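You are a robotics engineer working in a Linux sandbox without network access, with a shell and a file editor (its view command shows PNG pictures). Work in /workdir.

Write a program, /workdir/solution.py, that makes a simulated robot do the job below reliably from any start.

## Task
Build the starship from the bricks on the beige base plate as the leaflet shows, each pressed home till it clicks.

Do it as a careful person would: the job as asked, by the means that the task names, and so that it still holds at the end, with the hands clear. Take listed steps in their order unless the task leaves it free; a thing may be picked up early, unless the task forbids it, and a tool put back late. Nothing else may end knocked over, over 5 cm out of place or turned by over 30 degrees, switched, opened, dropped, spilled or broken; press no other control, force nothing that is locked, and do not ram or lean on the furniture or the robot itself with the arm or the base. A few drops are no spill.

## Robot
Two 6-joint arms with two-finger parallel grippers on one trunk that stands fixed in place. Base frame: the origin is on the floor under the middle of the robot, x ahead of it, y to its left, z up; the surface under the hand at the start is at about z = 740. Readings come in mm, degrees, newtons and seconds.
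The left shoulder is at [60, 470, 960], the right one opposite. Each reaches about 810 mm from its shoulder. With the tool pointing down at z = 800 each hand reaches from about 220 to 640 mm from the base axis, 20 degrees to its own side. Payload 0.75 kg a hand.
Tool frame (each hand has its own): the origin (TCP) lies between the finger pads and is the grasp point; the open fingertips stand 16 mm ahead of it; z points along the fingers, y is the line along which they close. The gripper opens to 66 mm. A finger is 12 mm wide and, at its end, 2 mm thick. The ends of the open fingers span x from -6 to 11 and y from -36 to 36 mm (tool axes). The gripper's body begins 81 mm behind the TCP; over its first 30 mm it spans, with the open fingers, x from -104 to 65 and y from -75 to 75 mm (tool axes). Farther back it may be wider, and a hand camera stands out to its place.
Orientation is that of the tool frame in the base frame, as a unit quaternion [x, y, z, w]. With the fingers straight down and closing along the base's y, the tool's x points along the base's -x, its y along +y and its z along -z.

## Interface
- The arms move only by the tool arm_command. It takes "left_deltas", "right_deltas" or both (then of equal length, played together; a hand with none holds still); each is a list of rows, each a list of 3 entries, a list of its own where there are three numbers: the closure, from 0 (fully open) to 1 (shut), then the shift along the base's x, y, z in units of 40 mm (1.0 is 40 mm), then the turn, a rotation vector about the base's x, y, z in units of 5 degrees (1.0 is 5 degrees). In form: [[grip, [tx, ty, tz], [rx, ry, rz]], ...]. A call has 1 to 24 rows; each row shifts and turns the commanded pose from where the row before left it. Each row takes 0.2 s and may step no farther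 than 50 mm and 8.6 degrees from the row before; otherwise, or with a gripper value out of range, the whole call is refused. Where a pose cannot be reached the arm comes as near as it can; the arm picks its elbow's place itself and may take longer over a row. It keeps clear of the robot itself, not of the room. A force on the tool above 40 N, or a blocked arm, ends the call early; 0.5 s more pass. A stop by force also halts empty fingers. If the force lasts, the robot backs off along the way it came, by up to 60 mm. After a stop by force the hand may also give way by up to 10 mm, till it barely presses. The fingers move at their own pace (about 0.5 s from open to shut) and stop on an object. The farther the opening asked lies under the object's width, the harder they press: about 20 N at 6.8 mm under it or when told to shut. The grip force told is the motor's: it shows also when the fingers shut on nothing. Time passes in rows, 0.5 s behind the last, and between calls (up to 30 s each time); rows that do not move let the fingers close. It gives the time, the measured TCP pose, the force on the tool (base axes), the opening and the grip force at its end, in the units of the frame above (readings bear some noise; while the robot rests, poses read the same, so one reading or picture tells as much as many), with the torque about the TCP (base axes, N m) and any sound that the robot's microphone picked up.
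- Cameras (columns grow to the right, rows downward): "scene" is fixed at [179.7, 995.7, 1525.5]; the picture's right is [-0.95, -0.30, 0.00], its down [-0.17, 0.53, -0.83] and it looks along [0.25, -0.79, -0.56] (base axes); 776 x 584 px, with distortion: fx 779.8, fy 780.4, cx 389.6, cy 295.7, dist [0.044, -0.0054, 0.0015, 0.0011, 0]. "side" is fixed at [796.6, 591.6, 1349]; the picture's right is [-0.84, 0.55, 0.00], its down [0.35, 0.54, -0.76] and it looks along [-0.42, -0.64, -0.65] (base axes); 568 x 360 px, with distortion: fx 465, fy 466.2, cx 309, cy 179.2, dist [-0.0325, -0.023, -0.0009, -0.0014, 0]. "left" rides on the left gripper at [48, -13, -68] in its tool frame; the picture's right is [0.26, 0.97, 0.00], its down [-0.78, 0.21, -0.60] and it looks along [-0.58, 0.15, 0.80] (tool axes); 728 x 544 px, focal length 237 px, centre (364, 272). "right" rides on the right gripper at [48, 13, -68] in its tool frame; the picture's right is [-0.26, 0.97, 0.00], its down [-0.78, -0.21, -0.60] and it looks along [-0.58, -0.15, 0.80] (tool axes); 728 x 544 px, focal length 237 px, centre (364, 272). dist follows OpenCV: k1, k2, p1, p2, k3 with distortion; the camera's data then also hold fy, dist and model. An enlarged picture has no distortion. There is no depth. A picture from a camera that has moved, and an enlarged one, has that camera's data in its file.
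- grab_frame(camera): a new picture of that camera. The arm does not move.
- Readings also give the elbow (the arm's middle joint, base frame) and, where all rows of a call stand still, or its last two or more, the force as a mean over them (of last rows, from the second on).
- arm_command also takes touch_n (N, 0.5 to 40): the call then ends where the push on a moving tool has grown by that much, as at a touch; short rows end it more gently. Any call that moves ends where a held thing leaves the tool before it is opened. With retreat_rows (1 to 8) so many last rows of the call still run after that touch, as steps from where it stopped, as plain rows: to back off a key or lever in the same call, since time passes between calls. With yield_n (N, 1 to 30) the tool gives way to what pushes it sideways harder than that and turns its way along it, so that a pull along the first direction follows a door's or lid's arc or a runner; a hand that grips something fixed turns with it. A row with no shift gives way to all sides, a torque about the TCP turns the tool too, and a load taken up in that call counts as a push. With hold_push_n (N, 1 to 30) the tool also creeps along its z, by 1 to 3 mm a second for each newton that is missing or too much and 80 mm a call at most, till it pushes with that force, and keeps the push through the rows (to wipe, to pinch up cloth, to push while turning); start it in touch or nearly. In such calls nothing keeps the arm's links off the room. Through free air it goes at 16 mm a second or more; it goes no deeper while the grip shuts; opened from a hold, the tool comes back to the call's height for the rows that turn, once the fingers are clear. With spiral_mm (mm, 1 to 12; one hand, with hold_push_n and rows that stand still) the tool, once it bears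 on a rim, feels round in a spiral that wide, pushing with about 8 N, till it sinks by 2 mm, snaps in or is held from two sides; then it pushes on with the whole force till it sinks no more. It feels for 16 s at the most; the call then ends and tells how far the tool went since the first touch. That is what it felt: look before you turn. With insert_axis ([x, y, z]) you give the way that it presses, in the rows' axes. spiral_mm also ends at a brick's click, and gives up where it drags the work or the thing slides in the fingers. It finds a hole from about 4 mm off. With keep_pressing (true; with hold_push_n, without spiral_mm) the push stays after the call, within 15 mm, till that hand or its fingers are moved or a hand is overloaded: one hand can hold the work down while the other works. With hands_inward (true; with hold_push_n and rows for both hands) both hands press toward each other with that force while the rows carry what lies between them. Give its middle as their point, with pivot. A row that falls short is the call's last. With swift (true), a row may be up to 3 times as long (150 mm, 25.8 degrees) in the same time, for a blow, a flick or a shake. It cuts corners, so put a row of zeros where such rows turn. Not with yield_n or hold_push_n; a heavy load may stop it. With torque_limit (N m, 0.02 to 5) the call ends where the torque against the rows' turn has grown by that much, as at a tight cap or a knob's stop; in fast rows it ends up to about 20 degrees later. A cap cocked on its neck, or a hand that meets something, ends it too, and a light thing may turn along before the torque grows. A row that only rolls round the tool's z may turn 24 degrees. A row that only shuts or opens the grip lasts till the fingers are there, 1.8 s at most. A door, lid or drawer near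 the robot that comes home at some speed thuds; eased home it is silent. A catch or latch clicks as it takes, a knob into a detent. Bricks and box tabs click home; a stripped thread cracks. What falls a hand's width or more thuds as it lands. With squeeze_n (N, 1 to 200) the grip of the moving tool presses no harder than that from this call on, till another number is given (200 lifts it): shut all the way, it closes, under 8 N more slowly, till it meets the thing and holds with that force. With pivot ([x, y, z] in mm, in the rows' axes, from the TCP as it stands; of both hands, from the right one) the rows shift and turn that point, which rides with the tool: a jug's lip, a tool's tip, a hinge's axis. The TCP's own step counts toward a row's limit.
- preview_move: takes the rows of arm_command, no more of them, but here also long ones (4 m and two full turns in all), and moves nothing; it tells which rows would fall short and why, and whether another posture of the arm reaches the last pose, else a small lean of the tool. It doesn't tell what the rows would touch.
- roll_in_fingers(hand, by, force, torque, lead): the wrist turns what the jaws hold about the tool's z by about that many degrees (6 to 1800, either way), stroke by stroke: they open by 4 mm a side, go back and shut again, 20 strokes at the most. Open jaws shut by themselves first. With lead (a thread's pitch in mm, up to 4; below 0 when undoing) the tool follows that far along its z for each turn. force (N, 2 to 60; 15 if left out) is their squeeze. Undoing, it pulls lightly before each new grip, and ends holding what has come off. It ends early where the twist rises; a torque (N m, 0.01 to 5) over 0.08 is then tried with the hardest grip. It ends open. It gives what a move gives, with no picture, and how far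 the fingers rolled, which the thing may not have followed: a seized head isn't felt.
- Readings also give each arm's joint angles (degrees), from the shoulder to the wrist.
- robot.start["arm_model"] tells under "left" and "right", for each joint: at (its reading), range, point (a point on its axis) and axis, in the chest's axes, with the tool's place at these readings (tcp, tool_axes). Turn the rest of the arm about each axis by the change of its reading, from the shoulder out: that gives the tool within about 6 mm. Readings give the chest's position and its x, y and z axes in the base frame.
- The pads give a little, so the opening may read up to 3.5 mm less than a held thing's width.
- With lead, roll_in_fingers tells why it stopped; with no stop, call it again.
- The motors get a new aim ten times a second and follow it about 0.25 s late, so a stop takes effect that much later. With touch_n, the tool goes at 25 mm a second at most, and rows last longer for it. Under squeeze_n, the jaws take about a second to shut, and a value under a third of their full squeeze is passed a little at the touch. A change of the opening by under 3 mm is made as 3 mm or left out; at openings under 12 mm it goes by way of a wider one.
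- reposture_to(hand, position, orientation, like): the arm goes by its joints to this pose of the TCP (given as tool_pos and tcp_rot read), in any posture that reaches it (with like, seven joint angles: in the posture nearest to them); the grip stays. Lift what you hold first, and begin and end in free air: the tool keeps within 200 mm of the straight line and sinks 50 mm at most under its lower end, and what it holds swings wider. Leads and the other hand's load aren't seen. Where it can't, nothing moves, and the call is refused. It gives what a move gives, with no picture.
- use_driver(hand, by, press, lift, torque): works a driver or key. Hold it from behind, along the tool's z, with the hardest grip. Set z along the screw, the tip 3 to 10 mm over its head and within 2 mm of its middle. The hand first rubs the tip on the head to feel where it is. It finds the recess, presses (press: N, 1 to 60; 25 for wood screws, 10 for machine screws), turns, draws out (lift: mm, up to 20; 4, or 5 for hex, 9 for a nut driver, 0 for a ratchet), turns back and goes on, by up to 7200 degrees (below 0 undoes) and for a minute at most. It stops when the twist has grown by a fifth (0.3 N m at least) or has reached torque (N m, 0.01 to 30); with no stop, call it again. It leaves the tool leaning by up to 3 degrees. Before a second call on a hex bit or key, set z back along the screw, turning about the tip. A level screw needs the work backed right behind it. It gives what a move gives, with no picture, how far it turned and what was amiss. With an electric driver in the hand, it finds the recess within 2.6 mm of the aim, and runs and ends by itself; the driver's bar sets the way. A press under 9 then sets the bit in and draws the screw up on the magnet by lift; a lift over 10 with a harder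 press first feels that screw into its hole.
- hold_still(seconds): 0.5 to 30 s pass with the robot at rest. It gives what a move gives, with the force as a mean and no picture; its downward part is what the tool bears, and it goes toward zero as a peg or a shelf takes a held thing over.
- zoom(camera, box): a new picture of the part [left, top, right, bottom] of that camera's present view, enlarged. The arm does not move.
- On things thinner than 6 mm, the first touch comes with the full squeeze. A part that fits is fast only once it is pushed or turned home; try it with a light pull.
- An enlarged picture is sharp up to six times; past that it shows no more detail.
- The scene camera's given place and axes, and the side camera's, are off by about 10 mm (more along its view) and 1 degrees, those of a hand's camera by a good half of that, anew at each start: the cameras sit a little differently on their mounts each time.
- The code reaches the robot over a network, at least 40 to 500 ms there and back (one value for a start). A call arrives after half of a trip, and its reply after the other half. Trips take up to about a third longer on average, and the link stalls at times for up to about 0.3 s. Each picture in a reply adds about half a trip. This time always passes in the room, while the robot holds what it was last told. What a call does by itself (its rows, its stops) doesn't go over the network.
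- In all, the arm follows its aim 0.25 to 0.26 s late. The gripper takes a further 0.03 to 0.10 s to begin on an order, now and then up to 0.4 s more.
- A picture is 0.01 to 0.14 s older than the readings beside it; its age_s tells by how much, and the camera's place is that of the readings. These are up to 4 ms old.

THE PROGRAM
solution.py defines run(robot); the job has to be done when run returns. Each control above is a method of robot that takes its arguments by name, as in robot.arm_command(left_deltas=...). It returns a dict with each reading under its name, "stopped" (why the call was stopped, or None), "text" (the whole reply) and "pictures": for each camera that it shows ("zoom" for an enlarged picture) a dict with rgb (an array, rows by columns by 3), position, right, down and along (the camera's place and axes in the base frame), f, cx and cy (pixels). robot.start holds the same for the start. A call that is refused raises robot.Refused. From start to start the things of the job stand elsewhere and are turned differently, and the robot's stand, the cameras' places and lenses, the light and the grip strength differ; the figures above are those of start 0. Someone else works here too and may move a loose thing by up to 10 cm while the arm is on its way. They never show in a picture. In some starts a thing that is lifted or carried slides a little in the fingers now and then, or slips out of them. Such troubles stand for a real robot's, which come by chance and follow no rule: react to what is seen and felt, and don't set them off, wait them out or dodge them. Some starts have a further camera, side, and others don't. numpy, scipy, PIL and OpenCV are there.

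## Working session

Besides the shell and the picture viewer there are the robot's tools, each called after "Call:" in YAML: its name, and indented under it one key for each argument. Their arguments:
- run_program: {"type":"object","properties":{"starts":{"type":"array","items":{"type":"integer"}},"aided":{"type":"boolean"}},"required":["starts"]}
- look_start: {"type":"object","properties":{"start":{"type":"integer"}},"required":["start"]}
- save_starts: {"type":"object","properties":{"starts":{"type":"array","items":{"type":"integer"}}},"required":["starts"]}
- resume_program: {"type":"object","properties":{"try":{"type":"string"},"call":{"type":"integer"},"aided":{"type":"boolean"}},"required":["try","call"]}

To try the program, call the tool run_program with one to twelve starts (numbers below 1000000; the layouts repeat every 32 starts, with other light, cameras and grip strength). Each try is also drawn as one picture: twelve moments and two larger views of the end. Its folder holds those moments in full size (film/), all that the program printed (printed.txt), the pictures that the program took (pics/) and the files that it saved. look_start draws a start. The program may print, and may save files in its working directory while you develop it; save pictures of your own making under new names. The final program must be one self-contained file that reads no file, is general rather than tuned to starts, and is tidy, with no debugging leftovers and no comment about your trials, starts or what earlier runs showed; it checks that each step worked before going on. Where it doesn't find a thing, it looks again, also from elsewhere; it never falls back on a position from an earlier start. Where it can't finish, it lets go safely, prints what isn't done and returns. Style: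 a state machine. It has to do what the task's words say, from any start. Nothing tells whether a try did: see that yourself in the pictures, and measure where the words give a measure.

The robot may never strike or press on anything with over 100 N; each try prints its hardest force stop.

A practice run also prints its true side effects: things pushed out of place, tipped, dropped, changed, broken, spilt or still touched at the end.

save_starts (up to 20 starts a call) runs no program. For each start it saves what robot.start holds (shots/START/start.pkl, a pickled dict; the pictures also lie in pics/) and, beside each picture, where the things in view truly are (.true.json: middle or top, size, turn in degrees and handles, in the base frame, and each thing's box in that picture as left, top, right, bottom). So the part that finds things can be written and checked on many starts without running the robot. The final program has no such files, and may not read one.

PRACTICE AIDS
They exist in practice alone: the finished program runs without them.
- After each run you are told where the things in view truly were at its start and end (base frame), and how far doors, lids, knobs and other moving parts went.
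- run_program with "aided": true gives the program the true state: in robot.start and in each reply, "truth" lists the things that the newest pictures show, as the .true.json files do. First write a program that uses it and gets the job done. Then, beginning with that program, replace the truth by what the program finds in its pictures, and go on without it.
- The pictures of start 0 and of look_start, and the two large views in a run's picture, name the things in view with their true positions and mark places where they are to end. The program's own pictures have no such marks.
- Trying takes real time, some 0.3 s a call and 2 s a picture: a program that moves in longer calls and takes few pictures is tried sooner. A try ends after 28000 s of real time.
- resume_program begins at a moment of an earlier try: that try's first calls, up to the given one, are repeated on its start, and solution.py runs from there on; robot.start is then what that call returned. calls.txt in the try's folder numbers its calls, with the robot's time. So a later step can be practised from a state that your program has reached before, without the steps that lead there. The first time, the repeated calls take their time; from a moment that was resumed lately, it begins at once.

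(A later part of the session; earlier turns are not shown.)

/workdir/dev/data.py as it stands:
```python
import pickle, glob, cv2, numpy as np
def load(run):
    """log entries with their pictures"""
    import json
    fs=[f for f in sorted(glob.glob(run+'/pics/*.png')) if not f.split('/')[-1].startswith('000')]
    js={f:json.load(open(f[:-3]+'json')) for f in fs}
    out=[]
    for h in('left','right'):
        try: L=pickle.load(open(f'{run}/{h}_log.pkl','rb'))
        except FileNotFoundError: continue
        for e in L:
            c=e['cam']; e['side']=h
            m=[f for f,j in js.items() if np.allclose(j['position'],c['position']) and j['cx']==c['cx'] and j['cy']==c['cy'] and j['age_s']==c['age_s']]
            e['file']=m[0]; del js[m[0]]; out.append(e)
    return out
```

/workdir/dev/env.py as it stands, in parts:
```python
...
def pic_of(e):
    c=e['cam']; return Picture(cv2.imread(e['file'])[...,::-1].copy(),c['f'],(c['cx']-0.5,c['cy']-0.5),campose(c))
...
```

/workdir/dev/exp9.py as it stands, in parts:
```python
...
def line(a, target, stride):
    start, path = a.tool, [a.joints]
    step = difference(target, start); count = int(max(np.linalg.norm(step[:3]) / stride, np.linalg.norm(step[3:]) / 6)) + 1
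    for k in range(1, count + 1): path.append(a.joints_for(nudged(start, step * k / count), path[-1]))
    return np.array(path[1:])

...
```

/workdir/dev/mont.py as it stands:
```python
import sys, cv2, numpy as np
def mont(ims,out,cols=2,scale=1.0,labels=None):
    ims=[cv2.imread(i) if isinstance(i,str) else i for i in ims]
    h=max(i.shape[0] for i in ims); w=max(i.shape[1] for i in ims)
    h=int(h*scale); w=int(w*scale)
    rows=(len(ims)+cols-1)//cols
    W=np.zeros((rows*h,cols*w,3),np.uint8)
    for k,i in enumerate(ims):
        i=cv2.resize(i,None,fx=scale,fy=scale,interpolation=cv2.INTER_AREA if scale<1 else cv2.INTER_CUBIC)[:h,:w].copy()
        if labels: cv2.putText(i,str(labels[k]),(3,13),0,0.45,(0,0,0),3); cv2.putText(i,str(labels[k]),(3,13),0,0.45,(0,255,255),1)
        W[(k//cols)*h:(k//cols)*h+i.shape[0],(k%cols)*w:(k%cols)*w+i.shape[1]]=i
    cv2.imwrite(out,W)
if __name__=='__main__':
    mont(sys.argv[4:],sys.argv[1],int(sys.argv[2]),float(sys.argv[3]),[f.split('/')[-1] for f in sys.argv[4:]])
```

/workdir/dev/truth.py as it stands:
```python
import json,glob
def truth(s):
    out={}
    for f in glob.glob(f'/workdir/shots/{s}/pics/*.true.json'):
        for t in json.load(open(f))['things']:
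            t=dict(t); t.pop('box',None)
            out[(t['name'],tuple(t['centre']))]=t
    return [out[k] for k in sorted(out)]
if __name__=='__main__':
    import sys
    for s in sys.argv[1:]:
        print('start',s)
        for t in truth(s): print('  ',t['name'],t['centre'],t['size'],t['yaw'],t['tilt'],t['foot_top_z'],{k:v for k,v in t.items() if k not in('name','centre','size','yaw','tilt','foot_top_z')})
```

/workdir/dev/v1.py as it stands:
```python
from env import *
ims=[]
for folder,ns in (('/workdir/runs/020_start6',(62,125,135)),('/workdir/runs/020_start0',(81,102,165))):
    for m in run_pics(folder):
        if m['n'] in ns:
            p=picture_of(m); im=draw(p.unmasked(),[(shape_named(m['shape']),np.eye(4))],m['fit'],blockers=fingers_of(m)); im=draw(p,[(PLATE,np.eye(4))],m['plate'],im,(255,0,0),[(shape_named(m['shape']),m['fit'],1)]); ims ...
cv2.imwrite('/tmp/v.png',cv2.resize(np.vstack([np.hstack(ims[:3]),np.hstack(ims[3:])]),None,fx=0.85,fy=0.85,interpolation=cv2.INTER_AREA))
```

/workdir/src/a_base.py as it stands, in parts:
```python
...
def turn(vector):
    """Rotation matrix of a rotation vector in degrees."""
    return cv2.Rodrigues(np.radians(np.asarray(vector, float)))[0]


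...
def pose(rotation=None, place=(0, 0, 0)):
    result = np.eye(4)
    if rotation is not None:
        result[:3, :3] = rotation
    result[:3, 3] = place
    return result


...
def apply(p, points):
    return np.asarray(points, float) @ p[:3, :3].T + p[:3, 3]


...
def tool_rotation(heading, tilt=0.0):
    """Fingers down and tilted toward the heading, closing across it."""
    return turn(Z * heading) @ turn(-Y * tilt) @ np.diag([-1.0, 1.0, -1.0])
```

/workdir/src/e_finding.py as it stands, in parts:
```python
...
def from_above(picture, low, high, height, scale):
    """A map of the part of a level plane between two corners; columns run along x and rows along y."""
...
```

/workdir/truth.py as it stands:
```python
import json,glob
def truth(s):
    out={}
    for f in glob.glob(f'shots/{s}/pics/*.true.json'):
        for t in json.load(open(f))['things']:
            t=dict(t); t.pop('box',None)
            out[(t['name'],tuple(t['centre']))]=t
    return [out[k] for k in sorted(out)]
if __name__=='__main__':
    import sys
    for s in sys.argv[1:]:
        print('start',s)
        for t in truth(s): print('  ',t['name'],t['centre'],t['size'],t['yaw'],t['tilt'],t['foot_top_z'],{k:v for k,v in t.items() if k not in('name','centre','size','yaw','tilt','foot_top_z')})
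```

```bash
cd /workdir/dev; python3 v1.py; cat ../runs/020_start6/log.txt | cut -c1-170 | sed -n 15,90p
```

```text
[44] plate [468.32 -43.51 752.2 ] 1.5743079039984735 [462.0, -41.0, 751.0] 2.0
[44] ==== tilt 5 amp 4
[47] brick dark grey two-by-four brick share 0.74 0.79 [ 6.54 -2.23 -0.46] tilt 1.8 t 0.1
[51]   settle [1.9 1.  0.9] [ 0.48 -0.5   0.79 -0.09  0.11 -0.12]
[52]   gripped F [-2.7, -4.9, -0.1] M [0.08, -0.01, -0.01] w 14.4 32.7 t 60.4
[56]   high 0.79 0.80 slip [-0.37  0.44  1.83] plate [ 0.36 -0.55 -0.85 -0.01] off [ 0.1   0.56 40.39  0.51  0.21 -0.17] F [-1.2, -1.4, 1.3]
[58]   hover  0.84 0.85 slip 0.1 hand [0. 0.] pl [-0.17  0.06] 0.0 off [-3.03  0.09 11.38] rot [-1.   0.8 -0.3] Fz 1.2
[60]   LAND   0.79 0.82 slip 0.1 hand [ 4.61 -0.18] pl [-0.07 -0.24] 0.0 off [1.65 0.15 1.65] rot [-0.   0.4 -0.2] Fz 6.9
[62]   rub    0.80 0.68 slip 0.0 hand [-1.18  0.36] pl [-2.51 -0.65] -0.3 off [2.97 1.16 0.91] rot [-1.4 -0.   0.7] Fz 3.4
[64]   rub    0.79 0.67 slip 0.1 hand [-3.67 -3.27] pl [-2.76 -0.17] -0.7 off [ 2.07 -1.93  0.97] rot [-1.6  0.1  0.3] Fz 2.9
[66]   rub    0.77 0.67 slip 0.0 hand [-1.   -0.63] pl [-1.48  1.61] 0.0 off [ 2.54 -4.17  0.82] rot [-1.7  0.3  0.1] Fz 6.1
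[68]   rub    0.77 0.74 slip 0.1 hand [-4.17  4.23] pl [ 1.72 -0.28] -1.7 off [-3.35  0.33  1.65] rot [-0.3  0.2  1.5] Fz 4.1
[70]   rub    0.81 0.75 slip 0.0 hand [3.53 3.84] pl [0.69 1.99] 0.2 off [-0.52  2.17  1.62] rot [-0.1  0.2  0.5] Fz 3.3
[72]   rub    0.79 0.77 slip 0.0 hand [ 0.86 -3.31] pl [-1.69 -2.05] -0.2 off [2.04 0.91 1.67] rot [-0.1  0.  -0.2] Fz 4.4
[74]   rub    0.80 0.66 slip 0.1 hand [-0.71 -0.2 ] pl [-2.41 -0.22] -0.1 off [3.73 0.94 0.85] rot [-1.4  0.1  0.4] Fz 6.2
[76]   rub    0.78 0.81 slip 0.0 hand [-5.1  -3.16] pl [-21.48  17.06] -0.9 off [ 20.11 -19.27   1.69] rot [-0.2  0.   0.5] Fz 3.6
[78]   rub    0.78 0.82 slip 0.0 hand [-18.88  19.15] pl [-13.63  15.42] -6.3 off [ 14.27 -16.14   1.63] rot [-0.2  0.1  6.3] Fz 3.4
[80]   rub    0.78 0.31 slip 0.1 hand [-14.81  16.7 ] pl [-21.63  30.04] -7.1 off [ 20.67 -29.84  14.35] rot [-3.6  4.6  7.6] Fz 3.7
[80] LOST
[84]   after 0.76 0.77 [16.55  2.3   0.92  2.51 -0.6   9.34]
[85] ==== tilt 0 amp 2.5
[88] brick white two-by-three sloped brick share 0.75 0.76 [ 4.22 -1.73 -1.18] tilt 1.4 t 0.1
[98]   settle [1.9 1.2 1.2 1.3 1.2 1.3 1.4 1.4 1.3] [-0.44 -0.32 -1.28 -0.34  0.11 -0.02]
[99]   gripped F [1.6, 3.4, -1.1] M [-0.17, 0.03, 0.01] w 14.4 32.8 t 145.6
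[103]   high 0.67 0.79 slip [ 0.63 -0.12 -1.22] plate [ 0.05 -0.19  0.   -0.11] off [-1.87 -3.39 33.3  -1.46  1.75 -0.22] F [2.7, 1.6, 0.6]
[105]   hover  0.67 0.83 slip 0.1 hand [24.72 22.45] pl [-0.38  0.04] 0.1 off [ 1.54 -0.14 16.31] rot [ 0.7 -0.   0.2] Fz 2.4
[107]   LAND   0.67 0.82 slip 0.1 hand [ 0.61 -0.07] pl [ 0.18 -0.11] -0.0 off [ 1.97 -0.1   3.8 ] rot [ 1.1 -0.2  0.5] Fz 5.6
[109]   rub    0.66 0.82 slip 0.3 hand [ 1.36 -0.01] pl [-0.02  0.38] -0.0 off [ 3.35 -0.5   3.47] rot [ 0.9  0.6 -0.6] Fz 5.6
[111]   rub    0.65 0.82 slip 2.3 hand [-1.46 -2.02] pl [-0.62 -0.32] 0.0 off [ 2.51 -2.2   1.61] rot [-0.2  0.3 -0.8] Fz 6.1
[113]   rub    0.64 0.83 slip 0.1 hand [-2.58  0.18] pl [-2.5   1.04] -0.1 off [ 2.43 -3.06  1.63] rot [-1.2  0.4 -0.5] Fz 9.1
[115]   rub    0.64 0.82 slip 0.0 hand [-2.23  0.47] pl [-2.13  0.75] -0.1 off [ 2.32 -3.34  1.57] rot [-1.5  0.1 -0.1] Fz 8.9
[117]   rub    0.62 0.82 slip 0.1 hand [-0.89  0.29] pl [-0.1  -0.05] 0.0 off [ 1.52 -3.01  1.61] rot [-1.   0.6  0.1] Fz 8.2
[119]   rub    0.65 0.82 slip 0.1 hand [-1.54  3.51] pl [-2.81  3.  ] 0.1 off [ 2.8  -2.49  1.57] rot [-1.2  0.3 -0.3] Fz 5.8
[121]   rub    0.66 0.66 slip 0.1 hand [-2.35  3.95] pl [-3.86  2.67] -0.2 off [ 4.29 -1.24  0.96] rot [-2.1 -0.4  0.6] Fz 6.5
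[123]   rub    0.65 0.81 slip 0.1 hand [-3.81  2.34] pl [-4.44  1.89] 0.1 off [ 4.91 -0.81  1.64] rot [-0.6  0.8  0.1] Fz 8.5
[125]   rub    0.64 0.81 slip 0.0 hand [-4.69  1.45] pl [-5.    1.43] -0.0 off [ 5.21 -0.81  1.63] rot [-0.5  0.9  0.3] Fz 8.1
[127]   rub    0.65 0.81 slip 0.0 hand [-4.13 -0.21] pl [-3.36  0.99] -0.0 off [ 4.44 -2.02  1.58] rot [-1.   0.2  0.2] Fz 7.7
[129]   rub    0.64 0.80 slip 0.0 hand [-5.1  3. ] pl [-6.31  1.96] -0.0 off [ 5.65 -0.99  1.56] rot [-0.7  0.5 -0. ] Fz 7.5
[131]   rub    0.66 0.81 slip 0.1 hand [-5.03  0.92] pl [-4.42  1.42] -0.0 off [ 5.03 -1.51  1.59] rot [-0.6  0.6  0.2] Fz 9.0
[135]   after 0.10 0.77 [ 3.49  4.09  0.86 -0.57  0.52  0.28]
[136] ==== tilt 0 amp 6
[139] brick white two-by-four brick share 0.91 0.96 [ -1.18 -14.52  -2.23] tilt 0.2 t 0.1
[142]   settle [2.  0.7] [ 0.15 -0.7  -0.51 -0.3   0.27 -0.05]
[143]   gripped F [3.6, 2.5, 3.4] M [-0.19, 0.24, 0.04] w 14.4 32.9 t 236.5
[147]   high 0.78 0.79 slip [ 0.5   0.73 -0.24] plate [0.21 0.03 0.03 0.  ] off [-1.35  0.51 42.41  0.37  0.27  0.35] F [0.2, 0.9, 1.7]
[149]   hover  0.83 0.77 slip 0.0 hand [22.89 17.43] pl [-0.43  0.07] 0.0 off [-0.74  0.85 13.56] rot [-0.4  0.4 -0.2] Fz 1.6
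[151]   LAND   0.80 0.80 slip 0.1 hand [ 1.29 -0.33] pl [ 0.45 -0.28] -0.0 off [0.1  0.81 1.59] rot [0.3 0.1 0.4] Fz 9.0
[154]   rub    0.79 0.78 slip 0.0 hand [ 0.71 -2.86] pl [ 0.72 -2.01] -0.5 off [ 0.09 -0.05  0.94] rot [0.3 0.3 0.1] Fz 4.0
[156]   push12 0.79 0.78 slip 0.0 hand [ 0.09 -0.14] pl [ 0.08 -0.19] -0.0 off [ 0.1  -0.01  1.01] rot [0.4 0.3 0.1] Fz 12.1
[158]   push18 0.80 0.78 slip 0.0 hand [-0.07 -0.07] pl [-0.08 -0.07] 0.0 off [ 0.1  -0.01  1.  ] rot [0.4 0.3 0.1] Fz 17.0
[160]   push24 0.78 0.78 slip 0.0 hand [ 0.04 -0.02] pl [ 0.06 -0.02] -0.0 off [ 0.09 -0.02  0.9 ] rot [0.5 0.2 0. ] Fz 23.5
[161]    reply {'heard': 'click'}
[162]   push30 0.79 0.79 slip 0.2 hand [-0.06 -0.04] pl [-0.06 -0.02] 0.0 off [ 0.09 -0.04 -0.1 ] rot [0.3 0.3 0.1] Fz 29.4
[166]   after 0.84 0.78 [-0.05  0.01  0.25 -1.46 -0.03 -0.23]
[167] ==== tilt 0 amp 4
[170] brick white two-by-three brick share 0.89 0.97 [ 3.87 -3.18 -1.76] tilt 0.3 t 0.1
[173]   settle [1.6 0.7] [ 0.38  0.39  0.54  0.09 -0.24  0.01]
[174]   gripped F [-1.3, -1.2, 3.0] M [-0.01, -0.04, -0.04] w 14.4 33.4 t 274.6
[178]   high 0.82 0.78 slip [-0.62  0.02  0.24] plate [ 0.12  0.11  0.3  -0.02] off [ 0.95 -0.72 37.29 -0.45  0.17 -0.17] F [0.1, 1.7, 1.4]
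[180]   hover  0.83 0.82 slip 0.0 hand [-75.07  17.97] pl [-0.55  0.11] -0.0 off [ 1.35 -1.22 14.13] rot [ 0.4 -0.1 -0.1] Fz 2.6
[182]   LAND   0.82 0.82 slip 0.1 hand [-0.48  0.27] pl [ 0.1  -0.16] -0.0 off [ 0.77 -0.79  1.41] rot [ 0.1  0.7 -0. ] Fz 5.6
[184]   rub    0.82 0.81 slip 0.1 hand [1.12 0.81] pl [1.81 0.11] -0.3 off [ 0.07 -0.09  1.03] rot [0.3 0.1 0.2] Fz 4.9
[186]   push12 0.83 0.80 slip 0.0 hand [-0.23 -0.05] pl [-0.22 -0.04] 0.0 off [ 0.06 -0.09  0.91] rot [0.4 0.1 0.1] Fz 7.6
[188]   push18 0.82 0.80 slip 0.1 hand [ 0.26 -0.25] pl [ 0.2  -0.25] 0.0 off [ 0.12 -0.09  0.81] rot [0.9 0.1 0.4] Fz 18.2
[190]   push24 0.82 0.81 slip 0.0 hand [-0.2  -0.04] pl [-0.14 -0.03] -0.0 off [ 0.06 -0.09  0.73] rot [0.5 0.1 0.1] Fz 19.7
[191]    reply {'heard': 'click'}
[192]   push30 0.81 0.81 slip 0.2 hand [-0.21 -0.08] pl [-0.2  -0.07] -0.0 off [ 0.05 -0.11 -0.27] rot [0.6 0.5 0. ] Fz 27.4
[196]   after 0.84 0.80 [-0.07  0.04  0.33 -0.74 -0.71 -0.11]
```

View /tmp/v.png

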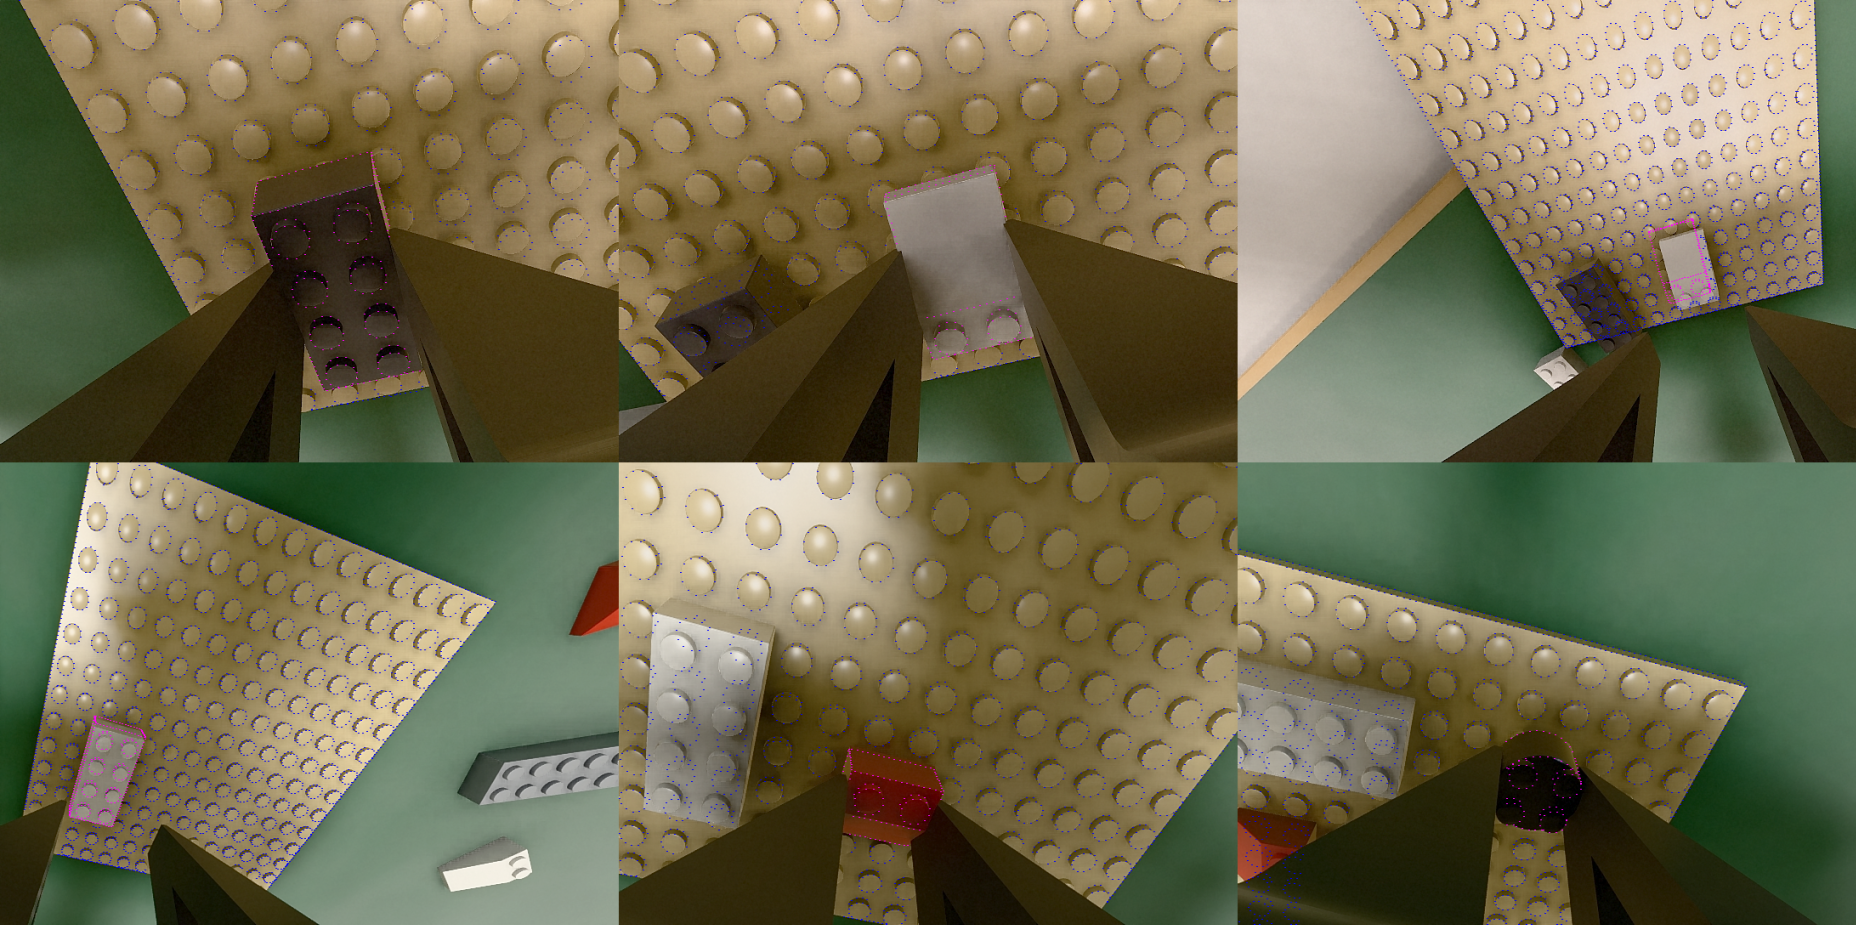

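```bash
cd /workdir/dev; cat > g1.py <<'E'
from env import *
def need(spot,axis,sh):
    # least tilt along +-axis to reach
    for t in range(0,60,2):
        for s in (0,180):
            R=tool_rotation(axis+s,t); w=np.array(spot)-216*R[:,2]
            if np.linalg.norm(w-sh)<586: return t
    return 99
S=[np.array([60,470,960.]),np.array([60,-470,960.])]
cells=[(-24,0,0),(8,0,0),(36,0,0),(-24,-40,0),(-24,40,0),(0,-40,0),(0,40,0),(-16,-24,90),(-16,24,90),(-32,-40,0),(-32,40,0),(24,0,0)]
allb=[]
for s in range(32):
    T=truth(s); p=[t for t in T if 'base' in t['name']][0]
    out=[]
    for k in range(4):
        P=pose(turn(Z*(p['yaw']+90*k)),p['centre'])
        n=np.array([[need(apply(P,[c[0],c[1],8]),p['yaw']+90*k+c[2],sh) for sh in S] for c in cells])
        out.append((n.min(1).max(),round(n.min(1).mean()),n.min(1)[7:9].max()))
    b=[]
    for t in T:
        if 'base' in t['name']: continue
        b.append(min(need(t['centre'],t['yaw'],sh) for sh in S)); allb.append((b[-1],s,t['name'],t['centre'],t['yaw']))
    print(s,p['centre'][:2],p['yaw']%90,[tuple(int(v) for v in o) for o in sorted(out)[:2]],[v for v in sorted(b) if v>10])
for a in sorted(allb)[::-1][:14]: print(a)
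E
python3 g1.py
```

```text
0 [450.0, 104.0] 63.0 [(0, 0, 0), (0, 0, 0)] [34, 56]
1 [451.0, 19.0] 87.0 [(14, 4, 4), (14, 6, 12)] [54]
2 [504.0, 32.0] 74.0 [(22, 12, 18), (34, 17, 34)] [24, 34, 99, 99]
3 [485.0, -82.0] 14.0 [(8, 1, 0), (12, 4, 10)] [18, 24]
4 [474.0, -28.0] 2.0 [(18, 7, 10), (22, 8, 10)] [14, 16]
5 [518.0, -42.0] 70.0 [(24, 13, 24), (38, 18, 38)] []
6 [462.0, -41.0] 2.0 [(14, 5, 4), (14, 5, 4)] [99]
7 [462.0, -40.0] 2.0 [(14, 5, 4), (14, 5, 4)] []
8 [442.0, -139.0] 10.0 [(0, 0, 0), (0, 0, 0)] [14, 24, 42]
9 [471.0, -144.0] 5.0 [(0, 0, 0), (0, 0, 0)] [16, 20, 58, 99]
10 [506.0, -75.0] 3.0 [(14, 5, 6), (22, 8, 8)] [99]
11 [480.0, -116.0] 44.0 [(0, 0, 0), (0, 0, 0)] [16, 34, 99]
12 [465.0, -85.0] 2.0 [(2, 0, 0), (2, 0, 0)] [24]
13 [467.0, -60.0] 78.0 [(8, 2, 0), (14, 4, 10)] [30, 99]
14 [462.0, 59.0] 2.0 [(8, 2, 0), (10, 2, 0)] [12, 34]
15 [504.0, -76.0] 81.0 [(14, 5, 6), (20, 7, 6)] []
16 [488.0, -48.0] 0.0 [(20, 7, 8), (20, 8, 8)] [28]
17 [509.0, -96.0] 42.0 [(10, 2, 0), (40, 9, 6)] [12, 22, 38, 99, 99, 99]
18 [527.0, -29.0] 88.0 [(36, 20, 26), (40, 25, 38)] [18]
19 [454.0, -1.0] 74.0 [(16, 6, 16), (16, 7, 16)] [34]
20 [520.0, -45.0] 1.0 [(28, 15, 20), (36, 17, 18)] [24, 48, 99, 99]
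21 [425.0, 204.0] 23.0 [(0, 0, 0), (0, 0, 0)] []
22 [514.0, -92.0] 1.0 [(12, 4, 4), (18, 6, 6)] [14, 14]
23 [462.0, 60.0] 2.0 [(8, 2, 0), (8, 2, 0)] [16, 24, 36]
24 [518.0, -70.0] 46.0 [(44, 13, 44), (46, 11, 46)] []
25 [444.0, -18.0] 82.0 [(10, 3, 4), (12, 4, 12)] [14, 99, 99]
26 [447.0, 68.0] 86.0 [(0, 0, 0), (2, 0, 0)] [48]
27 [506.0, -110.0] 11.0 [(6, 1, 0), (12, 3, 8)] [30, 99]
28 [561.0, -96.0] 70.0 [(24, 13, 20), (42, 19, 42)] [12, 14, 14, 32]
29 [462.0, -40.0] 2.0 [(14, 5, 4), (14, 5, 4)] [14, 18]
30 [462.0, 9.0] 2.0 [(18, 8, 14), (20, 8, 14)] [18]
31 [473.0, -103.0] 7.0 [(0, 0, 0), (2, 0, 0)] [16, 36]
(99, 27, 'dark grey two-by-four brick', [617.0, -64.0, 752.0], -29.0)
(99, 25, 'white two-by-three sloped brick', [602.0, -103.0, 755.0], -72.0)
(99, 25, 'grey two-by-six brick', [616.0, -173.0, 755.0], -49.0)
(99, 20, 'white two-by-four brick', [617.0, -187.0, 755.0], 101.0)
(99, 20, 'grey two-by-six brick', [575.0, 147.0, 755.0], -132.0)
(99, 17, 'white two-by-two sloped brick', [599.0, 71.0, 755.0], -152.0)
(99, 17, 'red two-by-four brick', [639.0, 25.0, 755.0], 35.0)
(99, 17, 'dark grey two-by-four brick', [621.0, -47.0, 755.0], 81.0)
(99, 13, 'dark grey two-by-four brick', [636.0, 65.0, 746.0], 90.0)
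(99, 11, 'grey two-by-six brick', [625.0, -83.0, 755.0], -37.0)
(99, 10, 'dark grey two-by-four brick', [602.0, -111.0, 755.0], 97.0)
(99, 9, 'black round brick', [611.0, -176.0, 755.0], 112.0)
(99, 6, 'red two-by-two sloped brick', [569.0, -98.0, 755.0], 144.0)
(99, 2, 'red two-by-two sloped brick', [604.0, -20.0, 755.0], 100.0)
```

```bash
cd /workdir/dev; cat > v3.py <<'E'
from env import *
ims=[]
for s in range(0,32,2):
    im=cv2.imread(f'/workdir/shots/{s}/pics/000_scene.png'); ims.append(im[100:,:620])
mont(ims,'/tmp/v.png',4,0.75,list(range(0,32,2)))
E
ls ../shots/0/pics; python3 v3.py
```

```text
000_left.json
000_left.png
000_left.true.json
000_right.json
000_right.png
000_right.true.json
000_scene.json
000_scene.png
000_scene.true.json
000_side.json
000_side.png
000_side.true.json
```

View /tmp/v.png

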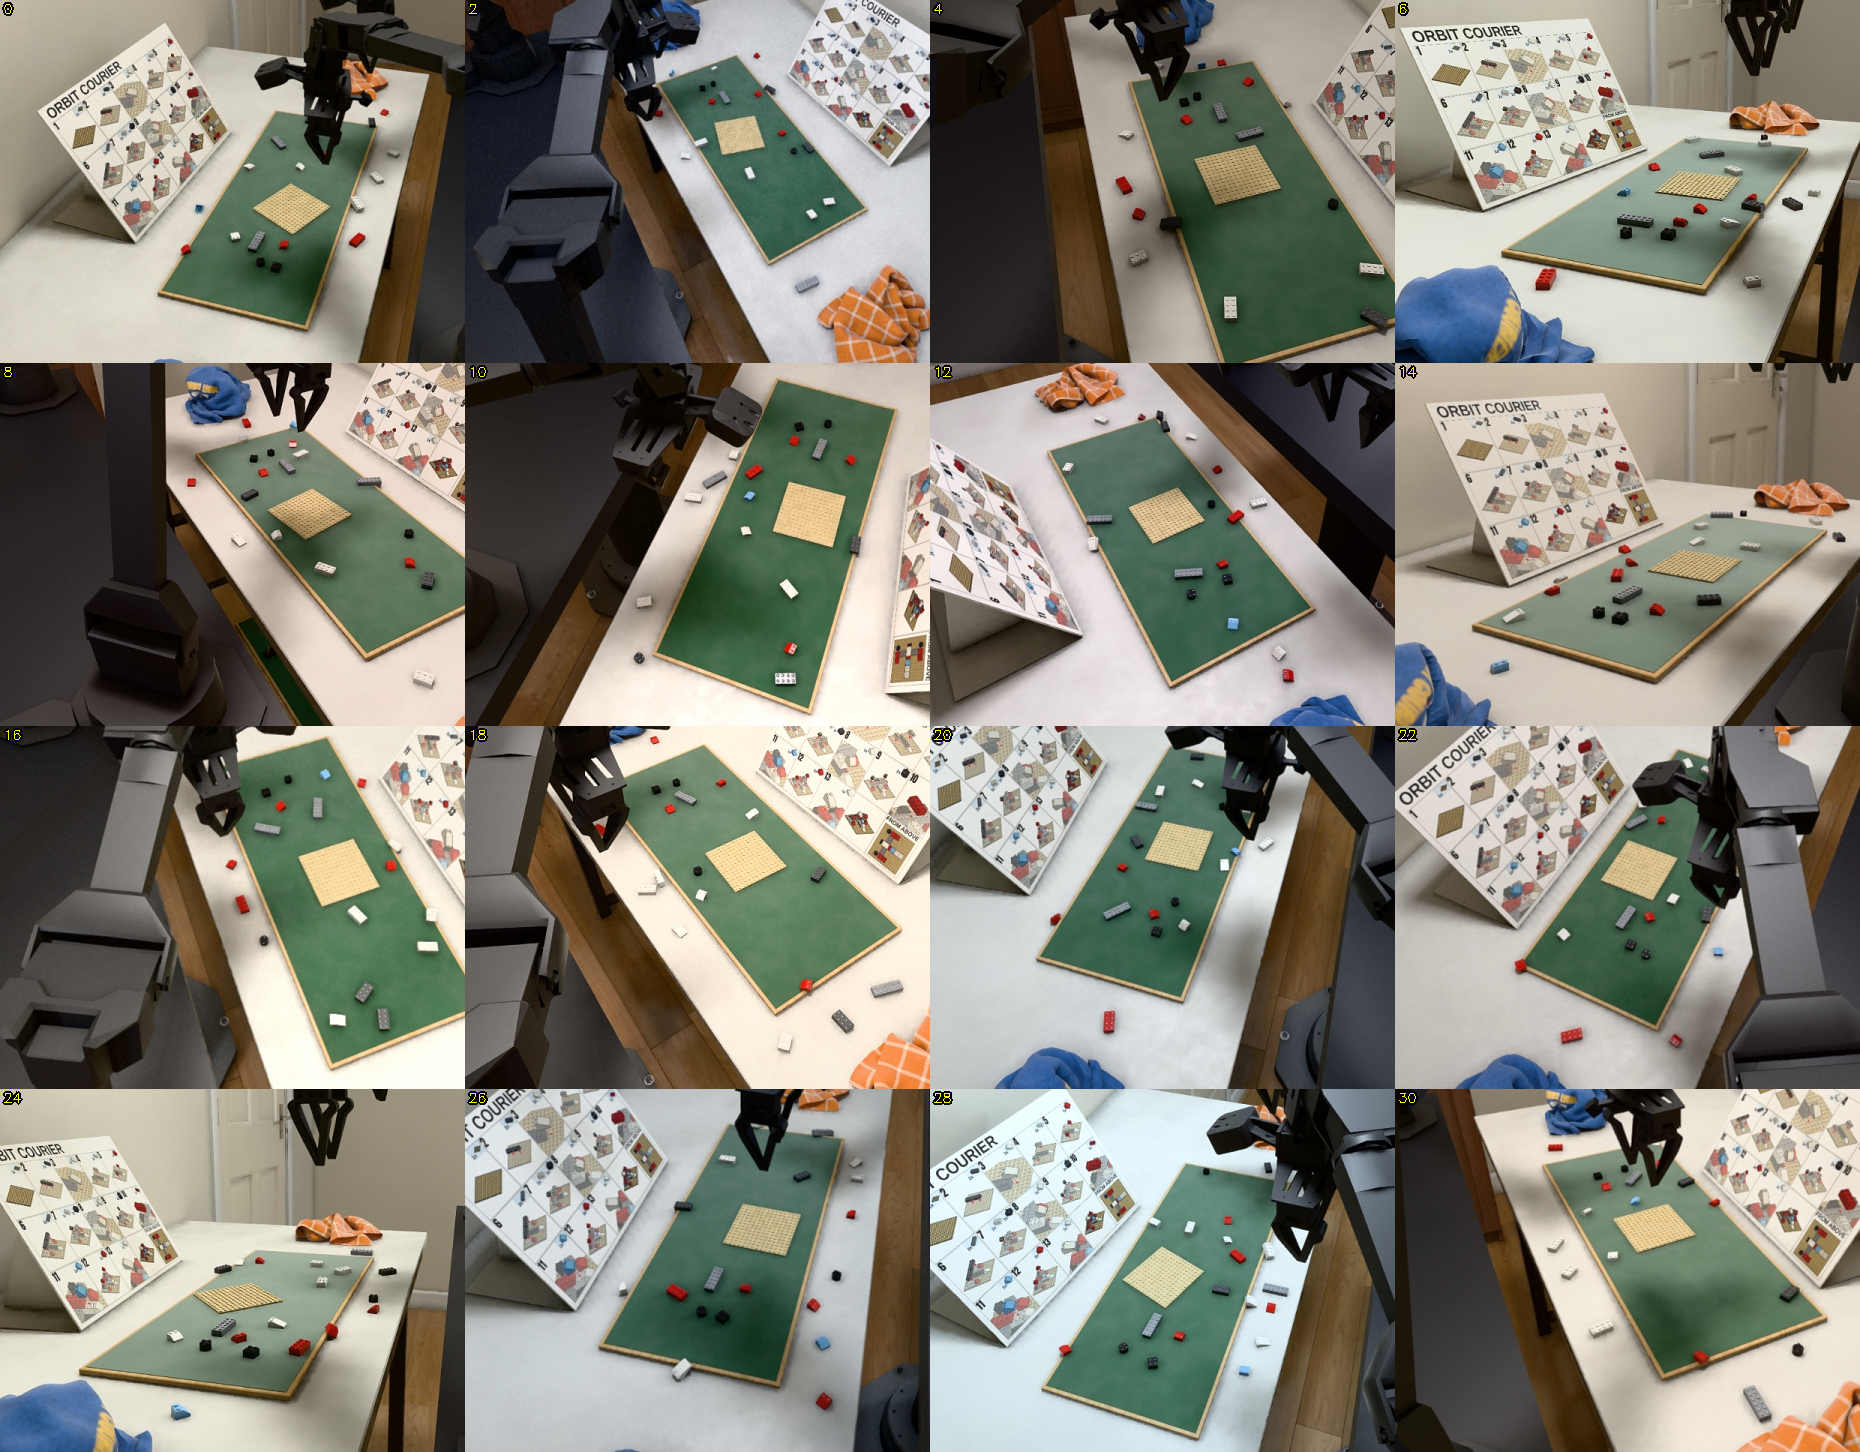

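```bash
cd /workdir/dev; cat > v4.py <<'E'
from env import *
ims=[]
for s in (0,1,2,9,11,13,15,17,18,21,26,31):
    L=load(f'/workdir/runs/006_start{s}'); row=[]
    for e in L:
        if e['tag']=='survey':
            p=pic_of(e); f=from_above(p,(200,-650),(850,650),745,0.6); row.append(f.rgb[...,::-1]*f.free[...,None])
            print(s,e['side'],p.eye,p.camera[:3,2]) if s==0 else 0
    im=np.vstack([row[1][:390],row[0][390:]]).astype(np.uint8).copy()
    for x in range(200,850,50): cv2.line(im,(int((x-200)*.6),385),(int((x-200)*.6),395+5*(x%100==0)),(255,0,255))
    ims.append(im)
mont(ims,'/tmp/v.png',6,0.85,(0,1,2,9,11,13,15,17,18,21,26,31))
E
python3 v4.py
```

```text
0 left [ 377.6  173.3 1090.6] [ 0.48 -0.01 -0.88]
0 right [ 379.9 -172.7 1096.6] [ 0.48  0.01 -0.88]
```

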